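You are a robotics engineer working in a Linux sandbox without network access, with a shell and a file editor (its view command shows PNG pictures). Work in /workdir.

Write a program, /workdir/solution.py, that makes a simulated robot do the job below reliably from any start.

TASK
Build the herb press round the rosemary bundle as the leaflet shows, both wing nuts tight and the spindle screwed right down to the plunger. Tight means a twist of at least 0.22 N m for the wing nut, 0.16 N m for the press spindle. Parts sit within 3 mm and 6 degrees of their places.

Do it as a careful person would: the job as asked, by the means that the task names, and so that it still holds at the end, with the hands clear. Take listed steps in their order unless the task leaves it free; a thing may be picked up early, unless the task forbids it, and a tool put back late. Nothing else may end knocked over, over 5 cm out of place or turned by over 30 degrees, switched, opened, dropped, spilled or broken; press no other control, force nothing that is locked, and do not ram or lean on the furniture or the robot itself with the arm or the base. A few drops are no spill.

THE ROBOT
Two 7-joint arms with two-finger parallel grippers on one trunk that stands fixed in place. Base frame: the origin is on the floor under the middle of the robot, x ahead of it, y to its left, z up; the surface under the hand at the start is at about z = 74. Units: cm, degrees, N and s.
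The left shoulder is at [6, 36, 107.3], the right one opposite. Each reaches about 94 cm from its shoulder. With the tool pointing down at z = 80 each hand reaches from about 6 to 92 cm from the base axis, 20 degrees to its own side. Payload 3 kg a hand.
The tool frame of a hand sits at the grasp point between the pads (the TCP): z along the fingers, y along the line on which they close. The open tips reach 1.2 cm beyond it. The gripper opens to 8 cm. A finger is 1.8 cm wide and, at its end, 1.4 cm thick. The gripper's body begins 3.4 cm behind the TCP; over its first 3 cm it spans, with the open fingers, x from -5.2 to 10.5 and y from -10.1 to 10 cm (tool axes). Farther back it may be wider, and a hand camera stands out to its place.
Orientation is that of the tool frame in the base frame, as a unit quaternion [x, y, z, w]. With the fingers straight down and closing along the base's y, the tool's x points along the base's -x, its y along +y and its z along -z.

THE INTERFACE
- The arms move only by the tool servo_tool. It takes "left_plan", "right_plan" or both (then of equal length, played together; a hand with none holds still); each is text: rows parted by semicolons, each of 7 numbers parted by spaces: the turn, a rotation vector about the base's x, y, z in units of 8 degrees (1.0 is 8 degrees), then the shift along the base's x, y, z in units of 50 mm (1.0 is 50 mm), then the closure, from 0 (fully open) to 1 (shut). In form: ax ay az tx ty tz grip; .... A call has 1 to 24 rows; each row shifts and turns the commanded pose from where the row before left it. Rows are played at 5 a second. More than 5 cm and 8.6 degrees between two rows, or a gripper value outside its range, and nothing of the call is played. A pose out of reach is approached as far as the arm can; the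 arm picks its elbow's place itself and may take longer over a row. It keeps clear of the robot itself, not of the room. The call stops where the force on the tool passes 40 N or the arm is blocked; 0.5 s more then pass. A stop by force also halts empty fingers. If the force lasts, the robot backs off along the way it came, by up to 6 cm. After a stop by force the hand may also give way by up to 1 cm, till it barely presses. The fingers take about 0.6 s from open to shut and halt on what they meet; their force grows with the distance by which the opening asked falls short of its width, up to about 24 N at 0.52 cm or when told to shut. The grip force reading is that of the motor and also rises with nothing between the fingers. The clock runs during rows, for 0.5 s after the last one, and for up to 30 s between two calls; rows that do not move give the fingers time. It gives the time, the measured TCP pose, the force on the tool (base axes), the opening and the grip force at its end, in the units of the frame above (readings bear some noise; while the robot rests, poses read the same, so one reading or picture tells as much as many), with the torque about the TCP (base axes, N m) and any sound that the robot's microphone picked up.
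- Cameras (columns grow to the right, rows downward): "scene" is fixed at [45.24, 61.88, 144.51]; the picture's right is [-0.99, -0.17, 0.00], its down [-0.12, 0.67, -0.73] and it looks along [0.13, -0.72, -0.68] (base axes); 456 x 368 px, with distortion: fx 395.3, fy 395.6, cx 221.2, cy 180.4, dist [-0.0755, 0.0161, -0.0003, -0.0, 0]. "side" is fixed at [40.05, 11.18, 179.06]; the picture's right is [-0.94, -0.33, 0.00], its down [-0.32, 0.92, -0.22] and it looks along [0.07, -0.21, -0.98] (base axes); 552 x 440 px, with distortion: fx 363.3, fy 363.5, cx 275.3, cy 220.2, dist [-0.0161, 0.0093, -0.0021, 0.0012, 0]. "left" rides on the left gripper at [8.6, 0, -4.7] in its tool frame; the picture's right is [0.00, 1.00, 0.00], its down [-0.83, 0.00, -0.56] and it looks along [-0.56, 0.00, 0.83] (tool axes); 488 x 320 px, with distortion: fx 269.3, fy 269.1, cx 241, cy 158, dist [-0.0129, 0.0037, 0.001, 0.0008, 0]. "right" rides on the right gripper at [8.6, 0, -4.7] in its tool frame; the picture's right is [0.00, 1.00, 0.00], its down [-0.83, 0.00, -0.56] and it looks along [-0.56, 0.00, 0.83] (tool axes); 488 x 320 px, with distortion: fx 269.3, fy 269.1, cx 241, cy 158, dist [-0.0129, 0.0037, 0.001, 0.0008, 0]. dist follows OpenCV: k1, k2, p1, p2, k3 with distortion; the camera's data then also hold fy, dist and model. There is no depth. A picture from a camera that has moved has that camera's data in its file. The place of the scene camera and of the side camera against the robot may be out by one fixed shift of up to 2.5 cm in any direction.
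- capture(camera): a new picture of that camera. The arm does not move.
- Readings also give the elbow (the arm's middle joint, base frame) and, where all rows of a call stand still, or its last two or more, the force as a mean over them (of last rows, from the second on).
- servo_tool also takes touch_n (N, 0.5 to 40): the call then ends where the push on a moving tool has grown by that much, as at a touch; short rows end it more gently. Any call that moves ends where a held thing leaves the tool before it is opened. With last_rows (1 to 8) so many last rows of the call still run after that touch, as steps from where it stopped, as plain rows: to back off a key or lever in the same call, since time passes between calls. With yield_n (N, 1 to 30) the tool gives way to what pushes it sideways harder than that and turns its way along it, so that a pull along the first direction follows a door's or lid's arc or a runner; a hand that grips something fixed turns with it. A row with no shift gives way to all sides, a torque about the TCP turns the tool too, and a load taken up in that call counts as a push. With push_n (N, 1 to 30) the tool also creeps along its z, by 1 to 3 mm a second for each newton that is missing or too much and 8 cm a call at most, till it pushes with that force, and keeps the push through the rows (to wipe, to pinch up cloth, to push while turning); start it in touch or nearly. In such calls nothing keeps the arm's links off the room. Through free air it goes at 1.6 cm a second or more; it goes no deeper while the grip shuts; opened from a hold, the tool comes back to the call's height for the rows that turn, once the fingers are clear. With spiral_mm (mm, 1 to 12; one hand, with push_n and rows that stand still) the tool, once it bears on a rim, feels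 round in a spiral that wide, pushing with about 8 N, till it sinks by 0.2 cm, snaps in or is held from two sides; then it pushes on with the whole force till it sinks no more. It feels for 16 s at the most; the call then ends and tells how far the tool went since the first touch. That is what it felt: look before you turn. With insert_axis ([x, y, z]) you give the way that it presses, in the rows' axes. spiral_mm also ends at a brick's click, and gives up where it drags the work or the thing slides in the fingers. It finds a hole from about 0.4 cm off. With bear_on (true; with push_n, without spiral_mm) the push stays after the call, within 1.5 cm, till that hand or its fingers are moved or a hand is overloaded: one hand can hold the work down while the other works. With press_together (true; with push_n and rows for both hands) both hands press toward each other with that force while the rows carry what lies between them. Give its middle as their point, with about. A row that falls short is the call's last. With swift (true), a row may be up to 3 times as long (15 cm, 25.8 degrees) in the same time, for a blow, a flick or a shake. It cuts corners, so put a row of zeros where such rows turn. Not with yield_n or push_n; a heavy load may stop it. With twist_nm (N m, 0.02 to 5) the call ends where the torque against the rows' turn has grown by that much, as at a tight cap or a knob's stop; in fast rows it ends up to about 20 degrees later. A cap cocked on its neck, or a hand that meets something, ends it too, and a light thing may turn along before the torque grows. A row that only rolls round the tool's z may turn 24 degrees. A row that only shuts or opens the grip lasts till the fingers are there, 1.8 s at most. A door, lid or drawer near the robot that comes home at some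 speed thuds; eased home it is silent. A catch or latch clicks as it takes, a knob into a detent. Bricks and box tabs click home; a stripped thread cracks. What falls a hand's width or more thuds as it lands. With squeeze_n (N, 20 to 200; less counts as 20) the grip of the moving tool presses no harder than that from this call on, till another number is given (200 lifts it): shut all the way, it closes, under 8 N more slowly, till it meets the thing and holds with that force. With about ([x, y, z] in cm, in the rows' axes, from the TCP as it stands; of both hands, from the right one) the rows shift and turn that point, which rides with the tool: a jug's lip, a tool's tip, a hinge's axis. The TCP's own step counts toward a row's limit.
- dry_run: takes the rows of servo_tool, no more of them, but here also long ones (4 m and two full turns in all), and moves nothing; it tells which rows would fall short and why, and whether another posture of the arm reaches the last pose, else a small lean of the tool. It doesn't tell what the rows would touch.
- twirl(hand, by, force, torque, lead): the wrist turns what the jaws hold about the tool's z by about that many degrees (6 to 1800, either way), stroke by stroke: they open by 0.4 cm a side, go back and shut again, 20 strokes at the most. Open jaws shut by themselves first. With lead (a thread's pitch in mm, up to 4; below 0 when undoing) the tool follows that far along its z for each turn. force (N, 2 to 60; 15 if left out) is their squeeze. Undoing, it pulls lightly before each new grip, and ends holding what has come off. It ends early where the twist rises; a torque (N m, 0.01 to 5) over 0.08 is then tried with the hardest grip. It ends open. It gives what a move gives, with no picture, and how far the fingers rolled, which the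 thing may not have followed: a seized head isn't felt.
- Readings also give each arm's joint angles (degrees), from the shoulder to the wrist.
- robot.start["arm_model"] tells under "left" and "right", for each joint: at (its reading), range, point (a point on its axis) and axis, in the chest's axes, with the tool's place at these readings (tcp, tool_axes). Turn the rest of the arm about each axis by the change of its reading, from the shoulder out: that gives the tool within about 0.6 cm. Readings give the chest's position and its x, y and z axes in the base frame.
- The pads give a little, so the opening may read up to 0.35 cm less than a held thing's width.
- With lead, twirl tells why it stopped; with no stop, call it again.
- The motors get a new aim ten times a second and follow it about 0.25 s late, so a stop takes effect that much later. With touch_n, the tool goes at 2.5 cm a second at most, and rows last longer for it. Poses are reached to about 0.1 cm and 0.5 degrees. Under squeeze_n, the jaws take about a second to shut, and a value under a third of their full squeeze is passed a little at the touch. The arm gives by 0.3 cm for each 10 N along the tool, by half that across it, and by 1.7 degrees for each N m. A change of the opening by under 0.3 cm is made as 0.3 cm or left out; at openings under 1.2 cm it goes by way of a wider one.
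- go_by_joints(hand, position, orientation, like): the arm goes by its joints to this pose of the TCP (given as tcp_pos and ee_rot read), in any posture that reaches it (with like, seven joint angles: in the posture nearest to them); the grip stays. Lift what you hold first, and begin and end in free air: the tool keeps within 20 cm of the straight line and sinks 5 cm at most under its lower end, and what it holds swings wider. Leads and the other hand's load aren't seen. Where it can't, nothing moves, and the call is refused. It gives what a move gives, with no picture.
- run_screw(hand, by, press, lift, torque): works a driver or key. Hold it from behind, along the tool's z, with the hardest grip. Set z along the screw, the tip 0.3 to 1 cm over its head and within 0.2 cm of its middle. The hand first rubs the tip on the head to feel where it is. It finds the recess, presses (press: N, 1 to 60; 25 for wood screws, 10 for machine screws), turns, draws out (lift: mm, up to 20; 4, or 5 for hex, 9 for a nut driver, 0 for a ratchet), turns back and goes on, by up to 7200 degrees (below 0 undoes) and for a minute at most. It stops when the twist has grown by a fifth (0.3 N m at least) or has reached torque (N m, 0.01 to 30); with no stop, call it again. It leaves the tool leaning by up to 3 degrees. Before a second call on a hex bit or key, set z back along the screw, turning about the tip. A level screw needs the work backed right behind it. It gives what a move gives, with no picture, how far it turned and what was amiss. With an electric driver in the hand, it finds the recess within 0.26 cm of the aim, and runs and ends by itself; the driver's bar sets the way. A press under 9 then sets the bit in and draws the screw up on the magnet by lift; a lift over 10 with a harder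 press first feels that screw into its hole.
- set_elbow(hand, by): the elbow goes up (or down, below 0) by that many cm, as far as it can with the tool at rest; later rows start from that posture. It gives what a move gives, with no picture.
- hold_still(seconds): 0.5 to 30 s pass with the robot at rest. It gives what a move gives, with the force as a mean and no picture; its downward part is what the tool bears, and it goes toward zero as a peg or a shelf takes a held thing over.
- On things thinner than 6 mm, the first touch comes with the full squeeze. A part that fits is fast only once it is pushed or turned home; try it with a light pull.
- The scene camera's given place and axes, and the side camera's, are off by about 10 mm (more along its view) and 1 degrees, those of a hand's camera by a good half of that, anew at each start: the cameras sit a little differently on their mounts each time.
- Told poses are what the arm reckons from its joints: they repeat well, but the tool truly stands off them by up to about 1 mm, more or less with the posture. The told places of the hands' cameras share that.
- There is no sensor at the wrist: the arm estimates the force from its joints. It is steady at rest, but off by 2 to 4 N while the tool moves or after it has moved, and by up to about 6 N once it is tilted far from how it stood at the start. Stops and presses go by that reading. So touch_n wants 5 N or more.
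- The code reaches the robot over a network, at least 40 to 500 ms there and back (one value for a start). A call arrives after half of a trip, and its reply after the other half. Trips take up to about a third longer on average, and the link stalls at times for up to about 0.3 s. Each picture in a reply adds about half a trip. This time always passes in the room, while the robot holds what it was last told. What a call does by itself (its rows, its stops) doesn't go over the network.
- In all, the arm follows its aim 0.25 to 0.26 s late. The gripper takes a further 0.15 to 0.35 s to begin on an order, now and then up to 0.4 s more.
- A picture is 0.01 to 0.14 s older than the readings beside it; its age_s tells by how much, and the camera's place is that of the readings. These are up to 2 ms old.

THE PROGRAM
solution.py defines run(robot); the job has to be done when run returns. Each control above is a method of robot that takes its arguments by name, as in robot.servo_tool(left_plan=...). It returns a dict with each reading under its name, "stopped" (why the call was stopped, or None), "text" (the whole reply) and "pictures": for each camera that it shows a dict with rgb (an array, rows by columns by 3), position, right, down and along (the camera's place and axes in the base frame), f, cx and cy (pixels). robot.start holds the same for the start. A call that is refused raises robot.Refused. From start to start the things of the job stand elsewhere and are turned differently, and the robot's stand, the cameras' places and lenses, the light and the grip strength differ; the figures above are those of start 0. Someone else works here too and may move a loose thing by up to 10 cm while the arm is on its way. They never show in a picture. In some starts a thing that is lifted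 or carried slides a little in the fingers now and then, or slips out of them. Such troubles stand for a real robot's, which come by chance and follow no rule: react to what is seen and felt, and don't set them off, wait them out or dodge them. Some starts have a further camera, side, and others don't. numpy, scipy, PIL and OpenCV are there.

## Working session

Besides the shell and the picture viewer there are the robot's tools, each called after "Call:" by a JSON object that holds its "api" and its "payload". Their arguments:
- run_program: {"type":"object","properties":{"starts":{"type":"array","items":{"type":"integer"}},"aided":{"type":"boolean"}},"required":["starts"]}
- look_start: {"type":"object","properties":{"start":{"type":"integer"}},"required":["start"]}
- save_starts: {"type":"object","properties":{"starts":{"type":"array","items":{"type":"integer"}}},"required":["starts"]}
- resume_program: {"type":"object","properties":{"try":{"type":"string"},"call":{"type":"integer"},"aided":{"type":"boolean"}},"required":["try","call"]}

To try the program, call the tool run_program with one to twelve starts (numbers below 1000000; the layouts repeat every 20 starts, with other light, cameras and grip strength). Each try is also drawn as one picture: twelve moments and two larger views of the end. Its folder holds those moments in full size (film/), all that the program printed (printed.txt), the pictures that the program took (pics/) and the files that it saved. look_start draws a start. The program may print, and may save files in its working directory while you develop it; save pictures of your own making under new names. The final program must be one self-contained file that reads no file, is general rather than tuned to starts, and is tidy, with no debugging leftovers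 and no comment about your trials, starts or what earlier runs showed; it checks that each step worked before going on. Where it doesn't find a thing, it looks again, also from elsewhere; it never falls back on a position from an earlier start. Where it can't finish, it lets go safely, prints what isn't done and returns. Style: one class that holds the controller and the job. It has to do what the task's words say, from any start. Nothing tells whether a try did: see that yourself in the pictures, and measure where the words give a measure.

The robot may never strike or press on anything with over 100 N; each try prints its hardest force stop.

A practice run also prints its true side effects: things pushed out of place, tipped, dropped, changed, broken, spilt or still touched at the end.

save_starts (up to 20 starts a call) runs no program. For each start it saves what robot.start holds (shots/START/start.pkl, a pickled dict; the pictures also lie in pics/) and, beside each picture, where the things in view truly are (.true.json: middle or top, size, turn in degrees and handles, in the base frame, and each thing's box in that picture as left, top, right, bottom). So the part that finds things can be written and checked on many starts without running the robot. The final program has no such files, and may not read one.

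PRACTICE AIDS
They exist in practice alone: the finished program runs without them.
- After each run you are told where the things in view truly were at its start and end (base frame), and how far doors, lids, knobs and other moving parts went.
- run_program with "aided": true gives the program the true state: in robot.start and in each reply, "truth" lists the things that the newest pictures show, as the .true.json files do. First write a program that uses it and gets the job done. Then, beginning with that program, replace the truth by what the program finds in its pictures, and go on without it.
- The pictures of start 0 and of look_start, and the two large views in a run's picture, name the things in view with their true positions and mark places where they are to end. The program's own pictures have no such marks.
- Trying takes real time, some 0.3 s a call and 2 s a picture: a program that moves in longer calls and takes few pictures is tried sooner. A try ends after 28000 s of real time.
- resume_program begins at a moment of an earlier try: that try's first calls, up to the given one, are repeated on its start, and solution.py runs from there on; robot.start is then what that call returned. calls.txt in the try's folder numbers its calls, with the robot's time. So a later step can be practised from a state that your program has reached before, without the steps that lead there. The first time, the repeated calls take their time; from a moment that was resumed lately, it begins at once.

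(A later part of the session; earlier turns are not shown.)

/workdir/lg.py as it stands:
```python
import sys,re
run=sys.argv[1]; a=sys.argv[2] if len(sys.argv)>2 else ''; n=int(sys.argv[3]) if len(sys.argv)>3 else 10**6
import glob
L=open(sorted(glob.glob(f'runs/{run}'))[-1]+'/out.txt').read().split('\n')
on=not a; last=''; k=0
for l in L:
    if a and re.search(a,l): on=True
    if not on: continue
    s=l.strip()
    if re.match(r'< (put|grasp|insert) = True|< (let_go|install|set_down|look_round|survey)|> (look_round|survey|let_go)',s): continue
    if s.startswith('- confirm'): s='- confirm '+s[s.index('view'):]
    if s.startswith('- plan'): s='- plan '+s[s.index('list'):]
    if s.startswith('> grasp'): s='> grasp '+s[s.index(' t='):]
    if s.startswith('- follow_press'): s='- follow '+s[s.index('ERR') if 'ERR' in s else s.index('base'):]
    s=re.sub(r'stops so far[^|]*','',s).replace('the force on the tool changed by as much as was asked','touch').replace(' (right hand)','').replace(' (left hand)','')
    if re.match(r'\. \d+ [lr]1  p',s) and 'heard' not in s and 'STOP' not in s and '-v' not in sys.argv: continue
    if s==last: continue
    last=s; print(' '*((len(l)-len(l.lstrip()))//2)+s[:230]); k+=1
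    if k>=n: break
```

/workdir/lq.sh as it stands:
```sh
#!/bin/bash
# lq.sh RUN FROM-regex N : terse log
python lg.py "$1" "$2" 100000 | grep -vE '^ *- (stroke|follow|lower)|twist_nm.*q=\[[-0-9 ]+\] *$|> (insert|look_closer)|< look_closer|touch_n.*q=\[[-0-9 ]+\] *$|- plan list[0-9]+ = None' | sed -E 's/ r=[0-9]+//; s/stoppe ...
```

```bash
cd /workdir; ./lq.sh 025_start246 'install nut.*t=507' 75 230; echo ......; ./lq.sh 025_start246 'install spindle' 70 230
```

```text
> install nut [62.21 -22.38 75.60] tilt 88.7 sc 0.79 ERR [0.31 -0.28 0.00] ttilt 90 yaw -59/-58 on base [7.8 0.0 14.8] t=507.9 n=291
 > find nut [62.21 -22.38 75.60] tilt 88.7 sc 0.79 ERR [0.31 -0.28 0.00] ttilt 90 yaw -59/-58 t=507.9 n=291
 < find = True nut [62.07 -22.13 75.56] tilt 90.8 sc 1.00 ERR [0.17 -0.03 -0.04] ttilt 90 yaw -58/-58
 - plan list48 = way(r [61.8 -22.3 76.3] lean 21 roll -21 str 45 glean 70 at [0.0 0.0 1.4] cost 2.8)
 > grasp  t=523.0 n=299
  - confirm view70 = True nut [62.07 -22.14 75.55] tilt 90.2 sc 1.00 ERR [0.17 -0.04 -0.05] ttilt 90 yaw -58/-58 rate 1.12
  . 304 r1 {'squeeze_n': 200} p=[61.77, -22.31, 76.28] F=[0.3, -0.5, 3.2] M=-0.01 w=3.75 g=24.0 q=[14 130 -7 -4 -19]
 . 305 r5 {'touch_n': 15} p=[61.81, -22.35, 77.43] F=[-2.3, -2.3, 2.6] M=-0.35 w=1.02 g=23.3 q=[15 131 -7 -4 -19] STOP the held thing left the tool
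 > find nut [62.08 -22.18 76.72] tilt 90.3 sc 0.00 ERR [-0.12 -1.48 0.52] ttilt 43 yaw -57/-74 t=535.8 n=305
 < find = True nut [60.37 -20.82 75.33] tilt 128.9 sc 1.00 ERR [-0.03 -0.02 -0.07] ttilt 139 yaw -104/-110
 - plan list40 = way(r [60.1 -20.8 76.1] lean 6 roll -63 str 47 glean 123 at [0.0 0.0 1.4] cost 2.7)
 > grasp  t=546.1 n=313
  - confirm view74 = True nut [60.41 -20.85 75.36] tilt 133.9 sc 1.00 ERR [0.01 -0.05 -0.04] ttilt 139 yaw -107/-110 rate 1.08
  . 318 r1 {'squeeze_n': 200} p=[60.13, -20.83, 76.17] F=[-0.2, -0.1, 1.7] M=-0.16 w=1.52 g=24.0 q=[-3 128 -13 8 31]
 - measure_load view75 = False nut [60.36 -20.91 81.37] tilt 133.8 sc 1.00 ERR [-0.24 -0.01 -0.73] ttilt 128 yaw -107/-148 held [-0.98 0.00 0.26] ax [0.84 0.00 0.54] 0.63 [0.58]
 > put on right board [-10.0 -7.0 0.8] t=561.9 n=320
  - measure_load view76 = True nut [61.39 -22.77 77.96] tilt 51.5 sc 1.00 ERR [-0.21 0.53 -0.74] ttilt 84 yaw 81/27 held [-2.47 0.01 0.65] ax [0.99 0.08 -0.09] 0.73 [0.73]
 < put = False
 > set_down on base [7.8 0.0 14.8] t=567.8 n=323
  > put on right board [7.3 3.7 4.3] t=567.8 n=323
  < put = False
  > put on right board [7.3 2.3 4.3] t=567.8 n=323
  < put = False
  > put on right board [-10.0 -4.5 0.8] t=567.8 n=323
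   - measure_load view77 = True nut [64.22 -23.53 79.50] tilt 90.2 sc 1.00 ERR [-0.18 0.87 -0.30] ttilt 122 yaw 7/-38 held [-2.47 0.01 0.65] ax [0.99 0.08 -0.09] 0.97 []
   MISSED view78 nut [64.34 -23.74 76.73] tilt 90.0 sc 0.00 ERR [-0.96 1.56 1.13] ttilt 122 yaw 7/-44
   - confirm view78 = False nut [64.34 -23.74 76.73] tilt 90.0 sc 0.00 ERR [-0.96 1.56 1.13] ttilt 122 yaw 7/-44 rate 0.02
 > find nut [64.34 -23.74 76.73] tilt 90.0 sc 0.00 ERR [-0.96 1.56 1.13] ttilt 122 yaw 7/-44 t=582.2 n=333
 < find = True nut [65.44 -25.39 75.52] tilt 122.5 sc 1.00 ERR [0.14 -0.09 -0.08] ttilt 122 yaw -44/-44
 - plan list44 = way(r [65.3 -25.6 76.0] lean 0 roll -9 str 53 glean 123 at [0.0 0.0 1.4] cost 2.5)
 > grasp  t=593.3 n=341
  - confirm view82 = True nut [65.44 -25.38 75.53] tilt 122.7 sc 1.00 ERR [0.14 -0.08 -0.07] ttilt 122 yaw -44/-44 rate 1.15
  . 346 r1 {'squeeze_n': 200} p=[65.23, -25.6, 76.05] F=[-0.8, -0.8, 1.2] M=-0.07 w=3.88 g=24.2 q=[7 113 -10 29 -29]
 - measure_load view83 = True nut [65.42 -25.46 81.52] tilt 122.5 sc 1.00 ERR [0.02 -0.16 -0.08] ttilt 122 yaw -44/-44 held [-1.18 0.00 -0.08] ax [0.84 0.00 0.54] 1.14 []
 > put on right board [-7.5 -4.5 0.8] t=607.0 n=348
  . 350 r11  p=[64.61, -26.5, 79.04] F=[-0.3, -0.7, 2.1] M=-0.4 w=2.88 g=0.0 q=[2 83 -5 80 -4] STOP the held thing left the tool
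 < put = False
 > find nut [64.61 -26.49 78.43] tilt 90.1 sc 0.00 ERR [3.41 0.71 2.83] ttilt 90 yaw -74/-76 t=610.0 n=351
 < find = True nut [61.33 -27.33 75.59] tilt 89.5 sc 1.00 ERR [0.13 -0.13 -0.01] ttilt 90 yaw 105/-76
 - plan list45 = way(r [61.6 -27.2 76.3] lean 19 roll 140 str 56 glean 70 at [0.0 0.0 1.4] cost 2.7)
 > grasp  t=644.0 n=371
  - confirm view94 = True nut [61.31 -27.32 75.62] tilt 89.9 sc 1.00 ERR [0.11 -0.12 0.02] ttilt 90 yaw 105/-76 rate 1.05
  . 376 r1 {'squeeze_n': 200} p=[61.59, -27.19, 76.31] F=[-1.0, -1.4, 2.1] M=-0.18 w=3.88 g=23.5 q=[34 104 -32 60 -166]
 - measure_load view95 = True nut [61.25 -27.34 81.64] tilt 89.7 sc 1.00 ERR [0.05 -0.04 0.04] ttilt 90 yaw 105/-75 held [-1.09 0.00 1.09] ax [0.94 0.00 -0.34] 1.19 []
 > put on right board [7.3 3.7 4.3] t=660.5 n=378
  . 380 elbow right [30.78, -38.19, 128.39] q=[-13 36 25 107 -18 61 -174] t=662.0 ['right hand out of reach, approached as far as the arm can: row 1']
  - measure_load view96 = True nut [75.84 -39.23 82.19] tilt 0.3 sc 1.00 ERR [0.04 -0.03 -0.01] ttilt 1 yaw 26/-154 held [-1.09 0.00 1.09] ax [0.94 0.00 -0.34] 1.17 []
  - confirm view97 = True nut [75.73 -39.25 79.38] tilt 0.0 sc 1.00 ERR [0.03 -0.05 -0.02] ttilt 0 yaw 25/-155 rate 0.97
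 - plan list49 = way(r [75.7 -39.2 79.8] lean 0 roll -17 str 61 glean 0 at [0.0 0.0 1.6] cost 0.3)
 > grasp  t=676.6 n=392
  - confirm view98 = True nut [75.74 -39.36 79.38] tilt 0.0 sc 1.00 ERR [0.04 -0.16 -0.02] ttilt 0 yaw 25/-155 rate 1.14
  . 397 r1 {'squeeze_n': 200} p=[75.69, -39.39, 79.84] F=[0.5, -0.7, 2.1] M=-0.07 w=1.61 g=23.9 q=[6 90 -7 44 -24]
 - measure_load view99 = True nut [75.71 -39.33 85.41] tilt 0.3 sc 1.00 ERR [0.01 -0.13 -0.09] ttilt 1 yaw 25/-155 held [-0.00 0.00 1.55] ax [0.00 -0.00 -1.00] 1.17 [0.51]
 > put on base [7.8 0.0 14.8] t=690.4 n=399
  - measure_load view100 = True nut [69.52 5.12 92.58] tilt 0.3 sc 1.00 ERR [0.12 -0.08 -0.02] ttilt 1 yaw 123/-57 held [-0.00 0.00 1.55] ax [0.00 -0.00 -1.00] 1.14 []
    . 405 r9 {'touch_n': 6} p=[69.56, 5.09, 90.3] F=[-0.8, 0.3, 1.7] M=-0.06 w=1.61 g=24.0 q=[26 69 -23 64 -80] STOP touch;
 > screw_down nut [69.62 5.08 89.88] tilt 0.0 sc 1.00 ERR [0.22 -0.12 -0.02] ttilt 0 yaw 123/-62 on base [7.8 0.0 14.8] t=699.8 n=405
   . 455 r23 {'twist_nm': 0.42000000000000004} p=[69.53, 5.1, 89.93] F=[-0.6, 0.4, 2.1] M=-0.15 w=1.55 g=24.6 q=[18 70 -15 62 -33] STOP the torque grew by the amount asked
   . 461 r16 {'twist_nm': 0.42000000000000004} p=[69.51, 5.08, 89.53] F=[0.4, 0.9, 1.2] M=-0.01 w=1.58 g=24.4 q=[14 70 -12 61 -15] STOP the torque grew by the amount asked
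 < screw_down = True nut [69.57 5.08 89.07] tilt 0.0 sc 0.00 ERR [0.17 -0.12 -0.03] ttilt 0 yaw 123/-96
 > find nut [69.57 5.08 89.07] tilt 0.0 sc 0.00 ERR [0.17 -0.12 -0.03] ttilt 0 yaw 123/-96 t=820.1 n=466
 < find = True nut [69.55 5.06 89.04] tilt 0.0 sc 1.00 ERR [0.15 -0.14 -0.06] ttilt 0 yaw 84/-96
> install spindle [69.84 -41.01 76.30] tilt 74.6 sc 0.82 ERR [-0.16 0.29 -0.10] ttilt 75 yaw 17/119 on crossbar [0.0 0.0 1.6] t=828.9 n=472
 - plan list20 = way(r [70.1 -41.4 76.9] lean 0 roll 76 str 56 glean 75 at [0.5 0.0 4.7] cost 5.6)
 > grasp  t=828.9 n=474
  - confirm view104 = False spindle [69.84 -41.01 76.30] tilt 74.6 sc 0.82 ERR [-0.16 0.29 -0.10] ttilt 75 yaw 17/119 rate 0.38
 < grasp = False
 > find spindle [69.84 -41.01 76.30] tilt 74.6 sc 0.00 ERR [-0.16 0.29 -0.10] ttilt 75 yaw 17/119 t=837.7 n=476
 < find = True spindle [70.10 -41.44 76.30] tilt 74.2 sc 1.00 ERR [0.10 -0.14 -0.10] ttilt 75 yaw 16/119
 - plan list10 = way(r [69.8 -40.9 76.6] lean 16 roll 64 str 54 glean 90 at [0.5 0.0 3.6] cost 4.6)
 > grasp  t=850.6 n=485
  - confirm view108 = True spindle [70.09 -41.43 76.31] tilt 74.2 sc 1.00 ERR [0.09 -0.13 -0.09] ttilt 75 yaw 16/119 rate 0.75
  . 490 r1 {'squeeze_n': 200} p=[69.86, -40.88, 76.62] F=[-0.5, -0.1, 1.2] M=-0.15 w=1.05 g=24.7 q=[2 108 -35 27 -88]
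 - measure_load view109 = True spindle [70.08 -41.44 82.26] tilt 74.2 sc 1.00 ERR [0.08 -0.14 -0.14] ttilt 75 yaw 16/118 held [-3.60 0.00 0.50] ax [1.00 -0.00 -0.00] 0.99 []
 > put on right board [8.0 3.0 3.0] t=864.2 n=492
......
> install spindle [69.84 -41.01 76.30] tilt 74.6 sc 0.82 ERR [-0.16 0.29 -0.10] ttilt 75 yaw 17/119 on crossbar [0.0 0.0 1.6] t=828.9 n=472
 - plan list20 = way(r [70.1 -41.4 76.9] lean 0 roll 76 str 56 glean 75 at [0.5 0.0 4.7] cost 5.6)
 > grasp  t=828.9 n=474
  - confirm view104 = False spindle [69.84 -41.01 76.30] tilt 74.6 sc 0.82 ERR [-0.16 0.29 -0.10] ttilt 75 yaw 17/119 rate 0.38
 < grasp = False
 > find spindle [69.84 -41.01 76.30] tilt 74.6 sc 0.00 ERR [-0.16 0.29 -0.10] ttilt 75 yaw 17/119 t=837.7 n=476
 < find = True spindle [70.10 -41.44 76.30] tilt 74.2 sc 1.00 ERR [0.10 -0.14 -0.10] ttilt 75 yaw 16/119
 - plan list10 = way(r [69.8 -40.9 76.6] lean 16 roll 64 str 54 glean 90 at [0.5 0.0 3.6] cost 4.6)
 > grasp  t=850.6 n=485
  - confirm view108 = True spindle [70.09 -41.43 76.31] tilt 74.2 sc 1.00 ERR [0.09 -0.13 -0.09] ttilt 75 yaw 16/119 rate 0.75
  . 490 r1 {'squeeze_n': 200} p=[69.86, -40.88, 76.62] F=[-0.5, -0.1, 1.2] M=-0.15 w=1.05 g=24.7 q=[2 108 -35 27 -88]
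 - measure_load view109 = True spindle [70.08 -41.44 82.26] tilt 74.2 sc 1.00 ERR [0.08 -0.14 -0.14] ttilt 75 yaw 16/118 held [-3.60 0.00 0.50] ax [1.00 -0.00 -0.00] 0.99 []
 > put on right board [8.0 3.0 3.0] t=864.2 n=492
  - measure_load view110 = True spindle [74.94 -40.23 84.89] tilt 0.0 sc 1.00 ERR [0.04 -0.03 -0.01] ttilt 1 yaw 131/-109 held [-3.60 0.00 0.50] ax [1.00 -0.00 -0.00] 1.05 []
    . 500 r14 {'touch_n': 6} p=[74.79, -40.5, 81.65] F=[-1.9, -2.6, -0.3] M=-0.16 w=1.05 g=23.6 q=[18 83 76 81 37] STOP touch;
    . 501 r9 {'touch_n': 6} p=[74.77, -40.52, 81.62] F=[-1.2, -2.6, -0.5] M=-0.11 w=1.05 g=24.1 q=[18 83 76 81 37] STOP touch;
   - is_fast right = False
  < insert = False
  - measure_load view111 = True spindle [74.95 -40.08 84.84] tilt 0.0 sc 1.00 ERR [0.05 -0.08 -0.06] ttilt 1 yaw 131/-109 held [-3.60 0.00 0.50] ax [1.00 -0.00 -0.00] 1.06 []
  MISSED view112 spindle [74.73 -40.24 81.09] tilt 0.0 sc 0.00 ERR [0.13 0.46 2.19] ttilt 0 yaw 130/-141
  - confirm view112 = False spindle [74.73 -40.24 81.09] tilt 0.0 sc 0.00 ERR [0.13 0.46 2.19] ttilt 0 yaw 130/-141 rate 0.09
 > find spindle [74.73 -40.24 81.09] tilt 0.0 sc 0.00 ERR [0.13 0.46 2.19] ttilt 0 yaw 130/-141 t=896.0 n=513
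 < find = True spindle [74.63 -40.78 78.88] tilt 0.0 sc 1.00 ERR [0.03 -0.08 -0.02] ttilt 0 yaw 39/-141
 - plan list5 = way(r [74.6 -40.8 82.4] lean 0 roll -2 str 60 glean 0 at [0.0 0.0 7.6] cost 0.0)
 > grasp  t=907.5 n=521
  - confirm view116 = True spindle [74.63 -40.79 78.87] tilt 0.0 sc 1.00 ERR [0.03 -0.09 -0.03] ttilt 0 yaw 39/-141 rate 1.12
  . 526 r1 {'squeeze_n': 200} p=[74.57, -40.81, 82.35] F=[0.1, -0.6, 1.4] M=-0.14 w=4.53 g=23.9 q=[9 93 -9 44 -37]
 - measure_load view117 = True spindle [74.60 -40.83 84.61] tilt 0.1 sc 1.00 ERR [0.10 -0.13 0.01] ttilt 0 yaw 36/-146 held [-0.06 -0.02 7.88] ax [0.01 0.00 -1.00] 1.04 []
 > put on crossbar [0.0 0.0 1.6] t=920.7 n=528
  - measure_load view118 = True spindle [72.04 -2.26 95.00] tilt 0.4 sc 1.00 ERR [0.14 -0.06 -0.00] ttilt 0 yaw 34/-149 held [-0.06 -0.02 7.88] ax [0.01 0.00 -1.00] 1.07 []
    . 534 r9 {'touch_n': 6} p=[71.91, -2.34, 96.1] F=[-0.5, -0.5, 1.6] M=0.0 w=4.53 g=23.8 q=[15 74 -11 66 -3] STOP touch;
   - is_fast right = False
   . 536 r3 {'push_n': 8, 'spiral_mm': 4, 'insert_axis': [0, 0, -1]} p=[71.91, -2.35, 96.1] F=[3.5, 0.2, 0.6] M=-0.16 w=4.53 g=23.8 q=[15 74 -11 65 -3] STOP the right tool went since the first touch: [-0.01, 0.0, 0.0] | stopped in
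   - is_fast right = False
  < insert = False
  - measure_load view119 = True spindle [71.91 -2.41 94.98] tilt 0.3 sc 1.00 ERR [0.11 -0.11 0.08] ttilt 1 yaw 78/-105 held [-0.06 -0.02 7.88] ax [0.01 0.00 -1.00] 0.95 []
  - confirm view119 = True crossbar [72.00 -2.34 87.49] tilt 0.0 sc 1.00 ERR [0.20 -0.14 -0.01] ttilt 0 yaw 108/108 rate 1.17
    . 544 r9 {'touch_n': 6} p=[71.94, -2.36, 96.1] F=[-4.3, -1.7, 1.8] M=-0.11 w=4.5 g=23.3 q=[22 74 -17 66 -46] STOP touch;
   - is_fast right = False
   . 546 r3 {'push_n': 8, 'spiral_mm': 4, 'insert_axis': [0, 0, -1]} p=[71.92, -2.38, 96.12] F=[0.2, 0.1, 1.0] M=-0.12 w=4.5 g=23.5 q=[22 74 -16 66 -46] STOP the right tool went since the first touch: [-0.01, -0.01, 0.0] | stopped
   - is_fast right = False
  < insert = False
  - measure_load view120 = True spindle [72.01 -2.39 95.00] tilt 0.1 sc 1.00 ERR [0.11 -0.09 0.10] ttilt 0 yaw 123/-60 held [-0.06 -0.02 7.88] ax [0.01 0.00 -1.00] 0.97 []
  - confirm view120 = True crossbar [72.03 -2.32 87.49] tilt 0.0 sc 1.00 ERR [0.23 -0.12 -0.01] ttilt 0 yaw 108/108 rate 1.19
    . 554 r9 {'touch_n': 6} p=[71.98, -2.33, 96.14] F=[-1.7, -1.5, 0.6] M=-0.02 w=4.5 g=23.5 q=[28 74 -22 67 -88] STOP touch;
   - is_fast right = False
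   . 556 r3 {'push_n': 8, 'spiral_mm': 4, 'insert_axis': [0, 0, -1]} p=[71.99, -2.33, 96.11] F=[-1.8, -0.3, 9.1] M=-0.23 w=4.5 g=23.4 q=[28 74 -21 67 -88]  the right tool went since the first touch: [0.01, 0.0, -0.03]
   - is_fast right = True
  - confirm view121 = True spindle [72.02 -2.33 92.29] tilt 0.0 sc 1.00 ERR [0.22 -0.13 -0.01] ttilt 0 yaw 119/-61 rate 1.11
 > screw_down spindle [72.02 -2.33 92.29] tilt 0.0 sc 1.00 ERR [0.22 -0.13 -0.01] ttilt 0 yaw 119/-61 on crossbar [0.0 0.0 1.6] t=989.2 n=561
  - plan list10 = way(r [72.0 -2.3 95.8] lean 0 roll -13 str 66 glean 0 at [0.0 0.0 7.6] cost 0.1)
  > grasp  t=989.2 n=562
   - confirm view122 = True spindle [71.97 -2.36 92.29] tilt 0.0 sc 1.00 ERR [0.17 -0.16 -0.01] ttilt 0 yaw 119/-61 rate 1.11
   . 567 r1 {'squeeze_n': 200} p=[71.93, -2.34, 95.74] F=[0.2, -0.5, 2.4] M=-0.07 w=4.53 g=23.7 q=[17 74 -12 65 -26]
   . 599 r6 {'twist_nm': 0.36} p=[71.9, -2.25, 93.49] F=[-0.5, -0.1, -0.5] M=-0.39 w=4.53 g=23.9 q=[-6 76 4 62 86] STOP the torque grew by the amount asked
   . 604 r24 {'twist_nm': 0.36} p=[72.02, -2.32, 93.33] F=[-0.4, 1.6, 0.2] M=-0.37 w=4.46 g=22.3 q=[33 74 -26 65 -134] STOP the torque grew by the amount asked
 < screw_down = True spindle [71.97 -2.33 89.77] tilt 0.0 sc 0.00 ERR [0.17 -0.13 -0.03] ttilt 0 yaw 119/-60
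 > find spindle [71.97 -2.33 89.77] tilt 0.0 sc 0.00 ERR [0.17 -0.13 -0.03] ttilt 0 yaw 119/-60 t=1090.1 n=610
 < find = True spindle [71.99 -2.32 89.75] tilt 0.0 sc 1.00 ERR [0.19 -0.12 -0.05] ttilt 0 yaw 121/-60
end 1113.8 real 4014 []
```

```bash
cd /workdir; for r in runs/025_*; do echo $r; awk '/> install spindle/{f=1} f' $r/out.txt | awk '/> put on crossbar/{g=1} g' | awk '/screw_down/{exit} 1' | grep -E "touch_n|spiral|is_fast" | sed -E 's/q=\[[^]]*\]//; s/the right tool went since the first touch/went/' | cut -c1-250; done
```

```text
runs/025_start240
      . 481 r5 {'touch_n': 8} p=[66.37, -13.25, 93.82] F=[0.6, 1.9, -2.8] M=0.42 w=1.07 g=34.2   stops so far: 1, the hardest at 40 N
        . 482 r9 {'touch_n': 6} p=[66.36, -13.28, 92.94] F=[0.9, 1.1, -1.5] M=0.47 w=1.07 g=33.7  STOP stops so far: 1, the hardest at 40 N | stopped in row 9 (right hand): the force on the tool changed by as much as was asked; 
        . 483 r5 {'touch_n': 10} p=[66.35, -13.27, 92.94] F=[0.8, 1.7, -3.0] M=0.52 w=1.07 g=33.7  STOP stops so far: 1, the hardest at 40 N | stopped in row 4 (right hand): the force on the tool changed by as much as was asked; 
      - is_fast right = True 
runs/025_start241
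      . 447 r5 {'touch_n': 8} p=[58.45, -3.73, 93.85] F=[3.8, 3.1, -1.3] M=-0.41 w=1.05 g=27.2   
        . 448 r9 {'touch_n': 6} p=[58.47, -3.67, 93.02] F=[1.4, 3.0, -0.6] M=-0.15 w=1.05 g=26.9  STOP stopped in row 8 (right hand): the force on the tool changed by as much as was asked; 
        . 449 r5 {'touch_n': 10} p=[58.47, -3.67, 93.02] F=[1.5, 4.5, -1.3] M=-0.4 w=1.05 g=27.4  STOP stopped in row 4 (right hand): the force on the tool changed by as much as was asked; 
      - is_fast right = True 
runs/025_start243
      . 474 r5 {'touch_n': 8} p=[67.71, -0.4, 93.8] F=[0.1, -1.7, -0.1] M=-0.32 w=1.06 g=28.8   
        . 475 r9 {'touch_n': 6} p=[67.82, -0.39, 93.09] F=[3.7, -0.3, -0.2] M=-0.43 w=1.06 g=27.9  STOP stopped in row 6 (right hand): the force on the tool changed by as much as was asked; 
        . 476 r5 {'touch_n': 10} p=[67.68, -0.44, 93.94] F=[-0.3, -0.4, -2.1] M=-0.6 w=1.06 g=28.3   
      - is_fast right = False 
      . 477 r3 {'push_n': 8, 'spiral_mm': 4, 'insert_axis': [0, 0, -1]} p=[67.82, -0.41, 93.09] F=[1.4, 1.0, -0.6] M=-0.43 w=1.06 g=28.2  STOP went: [-0.01, 0.0, -0.01] | stopped in row 3 (right hand): it sank and bears again, or is held from two sid
        . 478 r5 {'touch_n': 10} p=[67.85, -0.48, 94.03] F=[0.6, -1.9, -1.1] M=-0.42 w=1.06 g=27.6   
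      - is_fast right = False 
      . 484 r5 {'touch_n': 8} p=[67.65, -0.43, 93.71] F=[0.4, -1.3, 0.2] M=-0.56 w=1.06 g=28.1   
        . 485 r9 {'touch_n': 6} p=[67.82, -0.38, 93.18] F=[3.2, 1.3, -0.6] M=-0.64 w=1.06 g=27.5  STOP stopped in row 6 (right hand): the force on the tool changed by as much as was asked; 
        . 486 r6 {'touch_n': 6} p=[67.82, -0.38, 93.18] F=[2.8, 1.0, -0.4] M=-0.64 w=1.06 g=28.2  STOP stopped in row 4 (right hand): the force on the tool changed by as much as was asked; 
        . 487 r5 {'touch_n': 10} p=[67.66, -0.41, 94.06] F=[-0.2, -0.2, -1.4] M=-0.64 w=1.06 g=28.0   
      - is_fast right = False 
      . 488 r3 {'push_n': 8, 'spiral_mm': 4, 'insert_axis': [0, 0, -1]} p=[67.81, -0.4, 93.23] F=[7.8, 6.3, 4.8] M=-0.59 w=1.06 g=27.9   went: [-0.02, -0.02, -0.03]
        . 489 r5 {'touch_n': 10} p=[67.81, -0.39, 93.23] F=[6.7, 3.9, -1.2] M=-0.51 w=1.06 g=27.9  STOP stopped in row 3 (right hand): the force on the tool changed by as much as was asked; 
      - is_fast right = True 
runs/025_start246
      . 533 r5 {'touch_n': 8} p=[71.88, -2.39, 96.87] F=[0.2, -0.7, 2.0] M=-0.15 w=4.53 g=23.7   
        . 534 r9 {'touch_n': 6} p=[71.91, -2.34, 96.1] F=[-0.5, -0.5, 1.6] M=0.0 w=4.53 g=23.8  STOP stopped in row 7 (right hand): the force on the tool changed by as much as was asked; 
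        . 535 r5 {'touch_n': 10} p=[71.91, -2.41, 96.96] F=[-0.5, -0.2, -0.8] M=-0.13 w=4.53 g=23.6   
      - is_fast right = False 
      . 536 r3 {'push_n': 8, 'spiral_mm': 4, 'insert_axis': [0, 0, -1]} p=[71.91, -2.35, 96.1] F=[3.5, 0.2, 0.6] M=-0.16 w=4.53 g=23.8  STOP went: [-0.01, 0.0, 0.0] | stopped in row 3 (right hand): it sank and bears again, or is held from two sides; 
        . 537 r5 {'touch_n': 10} p=[71.86, -2.38, 96.99] F=[0.8, -0.3, -0.7] M=-0.25 w=4.53 g=23.5   
      - is_fast right = False 
      . 543 r5 {'touch_n': 8} p=[72.0, -2.33, 96.88] F=[-1.2, 0.3, 0.3] M=-0.14 w=4.5 g=23.6   
        . 544 r9 {'touch_n': 6} p=[71.94, -2.36, 96.1] F=[-4.3, -1.7, 1.8] M=-0.11 w=4.5 g=23.3  STOP stopped in row 7 (right hand): the force on the tool changed by as much as was asked; 
        . 545 r5 {'touch_n': 10} p=[72.0, -2.38, 96.99] F=[0.2, -0.1, -1.1] M=-0.14 w=4.5 g=24.0   
      - is_fast right = False 
      . 546 r3 {'push_n': 8, 'spiral_mm': 4, 'insert_axis': [0, 0, -1]} p=[71.92, -2.38, 96.12] F=[0.2, 0.1, 1.0] M=-0.12 w=4.5 g=23.5  STOP went: [-0.01, -0.01, 0.0] | stopped in row 3 (right hand): it sank and bears again, or is held from two sides
        . 547 r5 {'touch_n': 10} p=[71.9, -2.42, 97.01] F=[0.0, 0.4, -0.9] M=-0.33 w=4.5 g=23.3   
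      - is_fast right = False 
      . 553 r5 {'touch_n': 8} p=[72.01, -2.32, 96.86] F=[-0.6, -0.4, 1.2] M=-0.19 w=4.5 g=23.3   
        . 554 r9 {'touch_n': 6} p=[71.98, -2.33, 96.14] F=[-1.7, -1.5, 0.6] M=-0.02 w=4.5 g=23.5  STOP stopped in row 6 (right hand): the force on the tool changed by as much as was asked; 
        . 555 r5 {'touch_n': 10} p=[72.01, -2.29, 97.0] F=[-0.6, -1.3, 0.0] M=-0.06 w=4.5 g=23.0   
      - is_fast right = False 
      . 556 r3 {'push_n': 8, 'spiral_mm': 4, 'insert_axis': [0, 0, -1]} p=[71.99, -2.33, 96.11] F=[-1.8, -0.3, 9.1] M=-0.23 w=4.5 g=23.4   went: [0.01, 0.0, -0.03]
        . 557 r5 {'touch_n': 10} p=[71.99, -2.33, 96.12] F=[-1.3, -1.8, -4.5] M=-0.25 w=4.5 g=23.1   
      - is_fast right = True 
runs/025_start248
      . 472 r5 {'touch_n': 8} p=[62.72, -6.81, 93.76] F=[-1.7, -2.7, -2.1] M=0.05 w=1.06 g=22.1   
        . 473 r9 {'touch_n': 6} p=[62.83, -6.91, 92.98] F=[0.6, -2.7, -3.3] M=-0.03 w=1.06 g=21.9  STOP stopped in row 7 (right hand): the force on the tool changed by as much as was asked; 
        . 474 r5 {'touch_n': 10} p=[62.77, -6.79, 93.93] F=[-1.3, -3.2, -3.5] M=-0.27 w=1.06 g=22.1   
      - is_fast right = False 
      . 475 r3 {'push_n': 8, 'spiral_mm': 4, 'insert_axis': [0, 0, -1]} p=[62.82, -6.9, 93.0] F=[0.2, -1.0, -2.1] M=0.03 w=1.06 g=22.2  STOP went: [0.0, 0.0, 0.0] | stopped in row 3 (right hand): it sank and bears again, or is held from two sides; th
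        . 476 r5 {'touch_n': 10} p=[62.83, -6.9, 93.0] F=[-0.6, -1.6, -3.2] M=0.0 w=1.06 g=21.9  STOP stopped in row 4 (right hand): the force on the tool changed by as much as was asked; 
      - is_fast right = True 
runs/025_start250
      . 722 r5 {'touch_n': 8} p=[65.01, -13.73, 93.78] F=[1.7, -1.7, -1.4] M=0.01 w=1.06 g=36.8   
        . 723 r9 {'touch_n': 6} p=[64.96, -13.69, 92.85] F=[1.4, -1.3, -0.5] M=-0.06 w=1.06 g=37.0  STOP stopped in row 8 (right hand): the force on the tool changed by as much as was asked; 
        . 724 r5 {'touch_n': 10} p=[64.96, -13.71, 92.85] F=[1.8, -1.3, -1.9] M=-0.15 w=1.06 g=37.4  STOP stopped in row 4 (right hand): the force on the tool changed by as much as was asked; 
      - is_fast right = True 
runs/025_start251
      . 514 r5 {'touch_n': 8} p=[63.34, 3.23, 93.77] F=[1.8, -1.0, -1.2] M=0.12 w=1.04 g=41.6   
        . 515 r9 {'touch_n': 6} p=[63.32, 3.44, 93.07] F=[0.7, 0.3, -0.6] M=0.24 w=1.04 g=41.8  STOP stopped in row 6 (right hand): the force on the tool changed by as much as was asked; 
        . 516 r5 {'touch_n': 10} p=[63.31, 3.24, 93.97] F=[1.5, -0.1, -1.5] M=-0.03 w=1.04 g=41.6   
      - is_fast right = False 
      . 517 r3 {'push_n': 8, 'spiral_mm': 4, 'insert_axis': [0, 0, -1]} p=[63.35, 3.39, 93.07] F=[0.6, -0.9, 0.4] M=0.09 w=1.04 g=41.5  STOP went: [0.0, 0.0, 0.0] | stopped in row 3 (right hand): it sank and bears again, or is held from two sides; th
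        . 518 r5 {'touch_n': 10} p=[63.35, 3.39, 93.07] F=[0.3, -1.3, -1.7] M=0.04 w=1.04 g=41.8  STOP stopped in row 4 (right hand): the force on the tool changed by as much as was asked; 
      - is_fast right = True 
runs/025_start252
      . 494 r5 {'touch_n': 8} p=[68.93, -10.55, 93.65] F=[1.5, -3.0, -1.3] M=0.4 w=1.06 g=40.9   
        . 495 r9 {'touch_n': 6} p=[68.91, -10.59, 92.78] F=[2.0, -2.8, -1.7] M=0.33 w=1.06 g=41.1  STOP stopped in row 7 (right hand): the force on the tool changed by as much as was asked; 
        . 496 r5 {'touch_n': 10} p=[68.91, -10.58, 92.77] F=[2.9, -4.2, -3.3] M=0.42 w=1.06 g=40.8  STOP stopped in row 4 (right hand): the force on the tool changed by as much as was asked; 
      - is_fast right = True 
runs/025_start254
      . 634 r5 {'touch_n': 8} p=[62.0, -2.3, 93.74] F=[1.1, -1.1, -1.6] M=0.06 w=1.06 g=38.9   
        . 635 r9 {'touch_n': 6} p=[62.02, -2.33, 93.02] F=[1.5, -2.0, -0.8] M=0.05 w=1.06 g=38.9  STOP stopped in row 8 (right hand): the force on the tool changed by as much as was asked; 
        . 636 r5 {'touch_n': 10} p=[62.06, -2.35, 93.91] F=[1.2, -2.4, -2.5] M=-0.05 w=1.06 g=38.9   
      - is_fast right = False 
      . 637 r3 {'push_n': 8, 'spiral_mm': 4, 'insert_axis': [0, 0, -1]} p=[62.01, -2.32, 93.01] F=[0.7, -0.9, -1.9] M=-0.03 w=1.06 g=39.2  STOP went: [0.0, 0.0, 0.0] | stopped in row 3 (right hand): it sank and bears again, or is held from two sides;
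        . 638 r5 {'touch_n': 10} p=[62.04, -2.35, 93.92] F=[-0.2, -1.8, -1.8] M=-0.08 w=1.06 g=38.9   
      - is_fast right = False 
      . 644 r5 {'touch_n': 8} p=[61.91, -2.33, 93.78] F=[0.4, -3.2, -1.2] M=0.03 w=1.06 g=39.3   
        . 645 r9 {'touch_n': 6} p=[61.94, -2.31, 93.18] F=[0.3, -2.5, -0.7] M=0.04 w=1.06 g=39.4  STOP stopped in row 5 (right hand): the force on the tool changed by as much as was asked; 
        . 646 r5 {'touch_n': 10} p=[61.93, -2.34, 94.15] F=[0.1, -3.0, -2.0] M=-0.08 w=1.06 g=38.9   
      - is_fast right = False 
      . 647 r3 {'push_n': 8, 'spiral_mm': 4, 'insert_axis': [0, 0, -1]} p=[61.97, -2.3, 93.04] F=[-0.2, -1.9, 1.0] M=-0.25 w=1.06 g=39.2  STOP went: [0.0, 0.01, -0.01] | stopped in row 3 (right hand): it sank and bears again, or is held from two side
        . 648 r5 {'touch_n': 10} p=[61.97, -2.3, 93.04] F=[2.1, -3.2, -1.9] M=-0.12 w=1.06 g=38.8  STOP stopped in row 4 (right hand): the force on the tool changed by as much as was asked; 
      - is_fast right = True 
runs/025_start256
      . 530 r5 {'touch_n': 8} p=[68.85, 1.43, 93.78] F=[-0.5, 0.8, -0.5] M=0.18 w=1.05 g=35.0   
        . 531 r9 {'touch_n': 6} p=[68.97, 1.44, 93.03] F=[-0.2, -0.2, 1.6] M=0.16 w=1.05 g=35.2  STOP stopped in row 6 (right hand): the force on the tool changed by as much as was asked; 
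        . 532 r5 {'touch_n': 10} p=[68.93, 1.44, 93.04] F=[-0.7, 0.0, 0.0] M=0.04 w=1.05 g=34.8  STOP stopped in row 3 (right hand): the force on the tool changed by as much as was asked; 
      - is_fast right = True 
runs/025_start258
      . 503 r5 {'touch_n': 8} p=[66.4, -11.74, 93.75] F=[0.8, -1.6, -0.9] M=-0.11 w=1.07 g=26.9   
        . 504 r9 {'touch_n': 6} p=[66.49, -11.76, 92.89] F=[-0.9, -0.7, 0.4] M=-0.18 w=1.07 g=27.9  STOP stopped in row 8 (right hand): the force on the tool changed by as much as was asked; 
        . 505 r5 {'touch_n': 10} p=[66.41, -11.79, 93.81] F=[-1.0, -0.8, -1.7] M=-0.25 w=1.07 g=28.1   
      - is_fast right = False 
      . 506 r3 {'push_n': 8, 'spiral_mm': 4, 'insert_axis': [0, 0, -1]} p=[66.48, -11.77, 92.91] F=[1.3, -0.2, -1.4] M=-0.03 w=1.07 g=27.9  STOP went: [0.0, 0.0, 0.0] | stopped in row 3 (right hand): it sank and bears again, or is held from two sides
        . 507 r5 {'touch_n': 10} p=[66.48, -11.77, 92.91] F=[0.3, -0.8, -0.3] M=-0.12 w=1.07 g=28.2  STOP stopped in row 4 (right hand): the force on the tool changed by as much as was asked; 
      - is_fast right = True 
runs/025_start259
      . 572 r5 {'touch_n': 8} p=[63.16, 7.6, 93.66] F=[-1.9, 0.7, -0.9] M=-0.44 w=1.06 g=30.7   
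        . 573 r9 {'touch_n': 6} p=[63.18, 7.74, 92.91] F=[2.1, 3.4, -1.9] M=-0.27 w=1.06 g=31.3  STOP stopped in row 7 (right hand): the force on the tool changed by as much as was asked; 
        . 574 r5 {'touch_n': 10} p=[63.13, 7.61, 93.85] F=[0.7, 0.8, -1.5] M=-0.27 w=1.06 g=30.7   
      - is_fast right = False 
      . 575 r3 {'push_n': 8, 'spiral_mm': 4, 'insert_axis': [0, 0, -1]} p=[63.2, 7.74, 92.93] F=[-2.2, 0.3, 0.2] M=-0.57 w=1.06 g=30.9  STOP went: [0.01, 0.01, 0.0] | stopped in row 3 (right hand): it sank and bears again, or is held from two sides; 
        . 576 r5 {'touch_n': 10} p=[63.23, 7.74, 93.82] F=[-0.7, 0.3, -1.8] M=-0.43 w=1.06 g=31.3   
      - is_fast right = False 
      . 582 r5 {'touch_n': 8} p=[63.12, 7.56, 93.75] F=[-0.9, -1.0, -1.4] M=-0.5 w=1.06 g=30.4   
        . 583 r9 {'touch_n': 6} p=[63.16, 7.72, 93.04] F=[-0.5, -0.8, -1.5] M=-0.36 w=1.07 g=31.0  STOP stopped in row 6 (right hand): the force on the tool changed by as much as was asked; 
        . 584 r5 {'touch_n': 10} p=[63.14, 7.55, 94.07] F=[-0.1, 0.5, -2.5] M=-0.41 w=1.07 g=31.5   
      - is_fast right = False 
      . 585 r3 {'push_n': 8, 'spiral_mm': 4, 'insert_axis': [0, 0, -1]} p=[63.18, 7.71, 93.02] F=[0.4, 1.1, 7.4] M=-0.57 w=1.06 g=30.7   went: [-0.02, -0.02, -0.01]
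        . 586 r5 {'touch_n': 10} p=[63.16, 7.66, 93.04] F=[0.5, -0.8, -0.7] M=-0.34 w=1.06 g=31.1  STOP stopped in row 5 (right hand): the force on the tool changed by as much as was asked; 
      - is_fast right = True 
```

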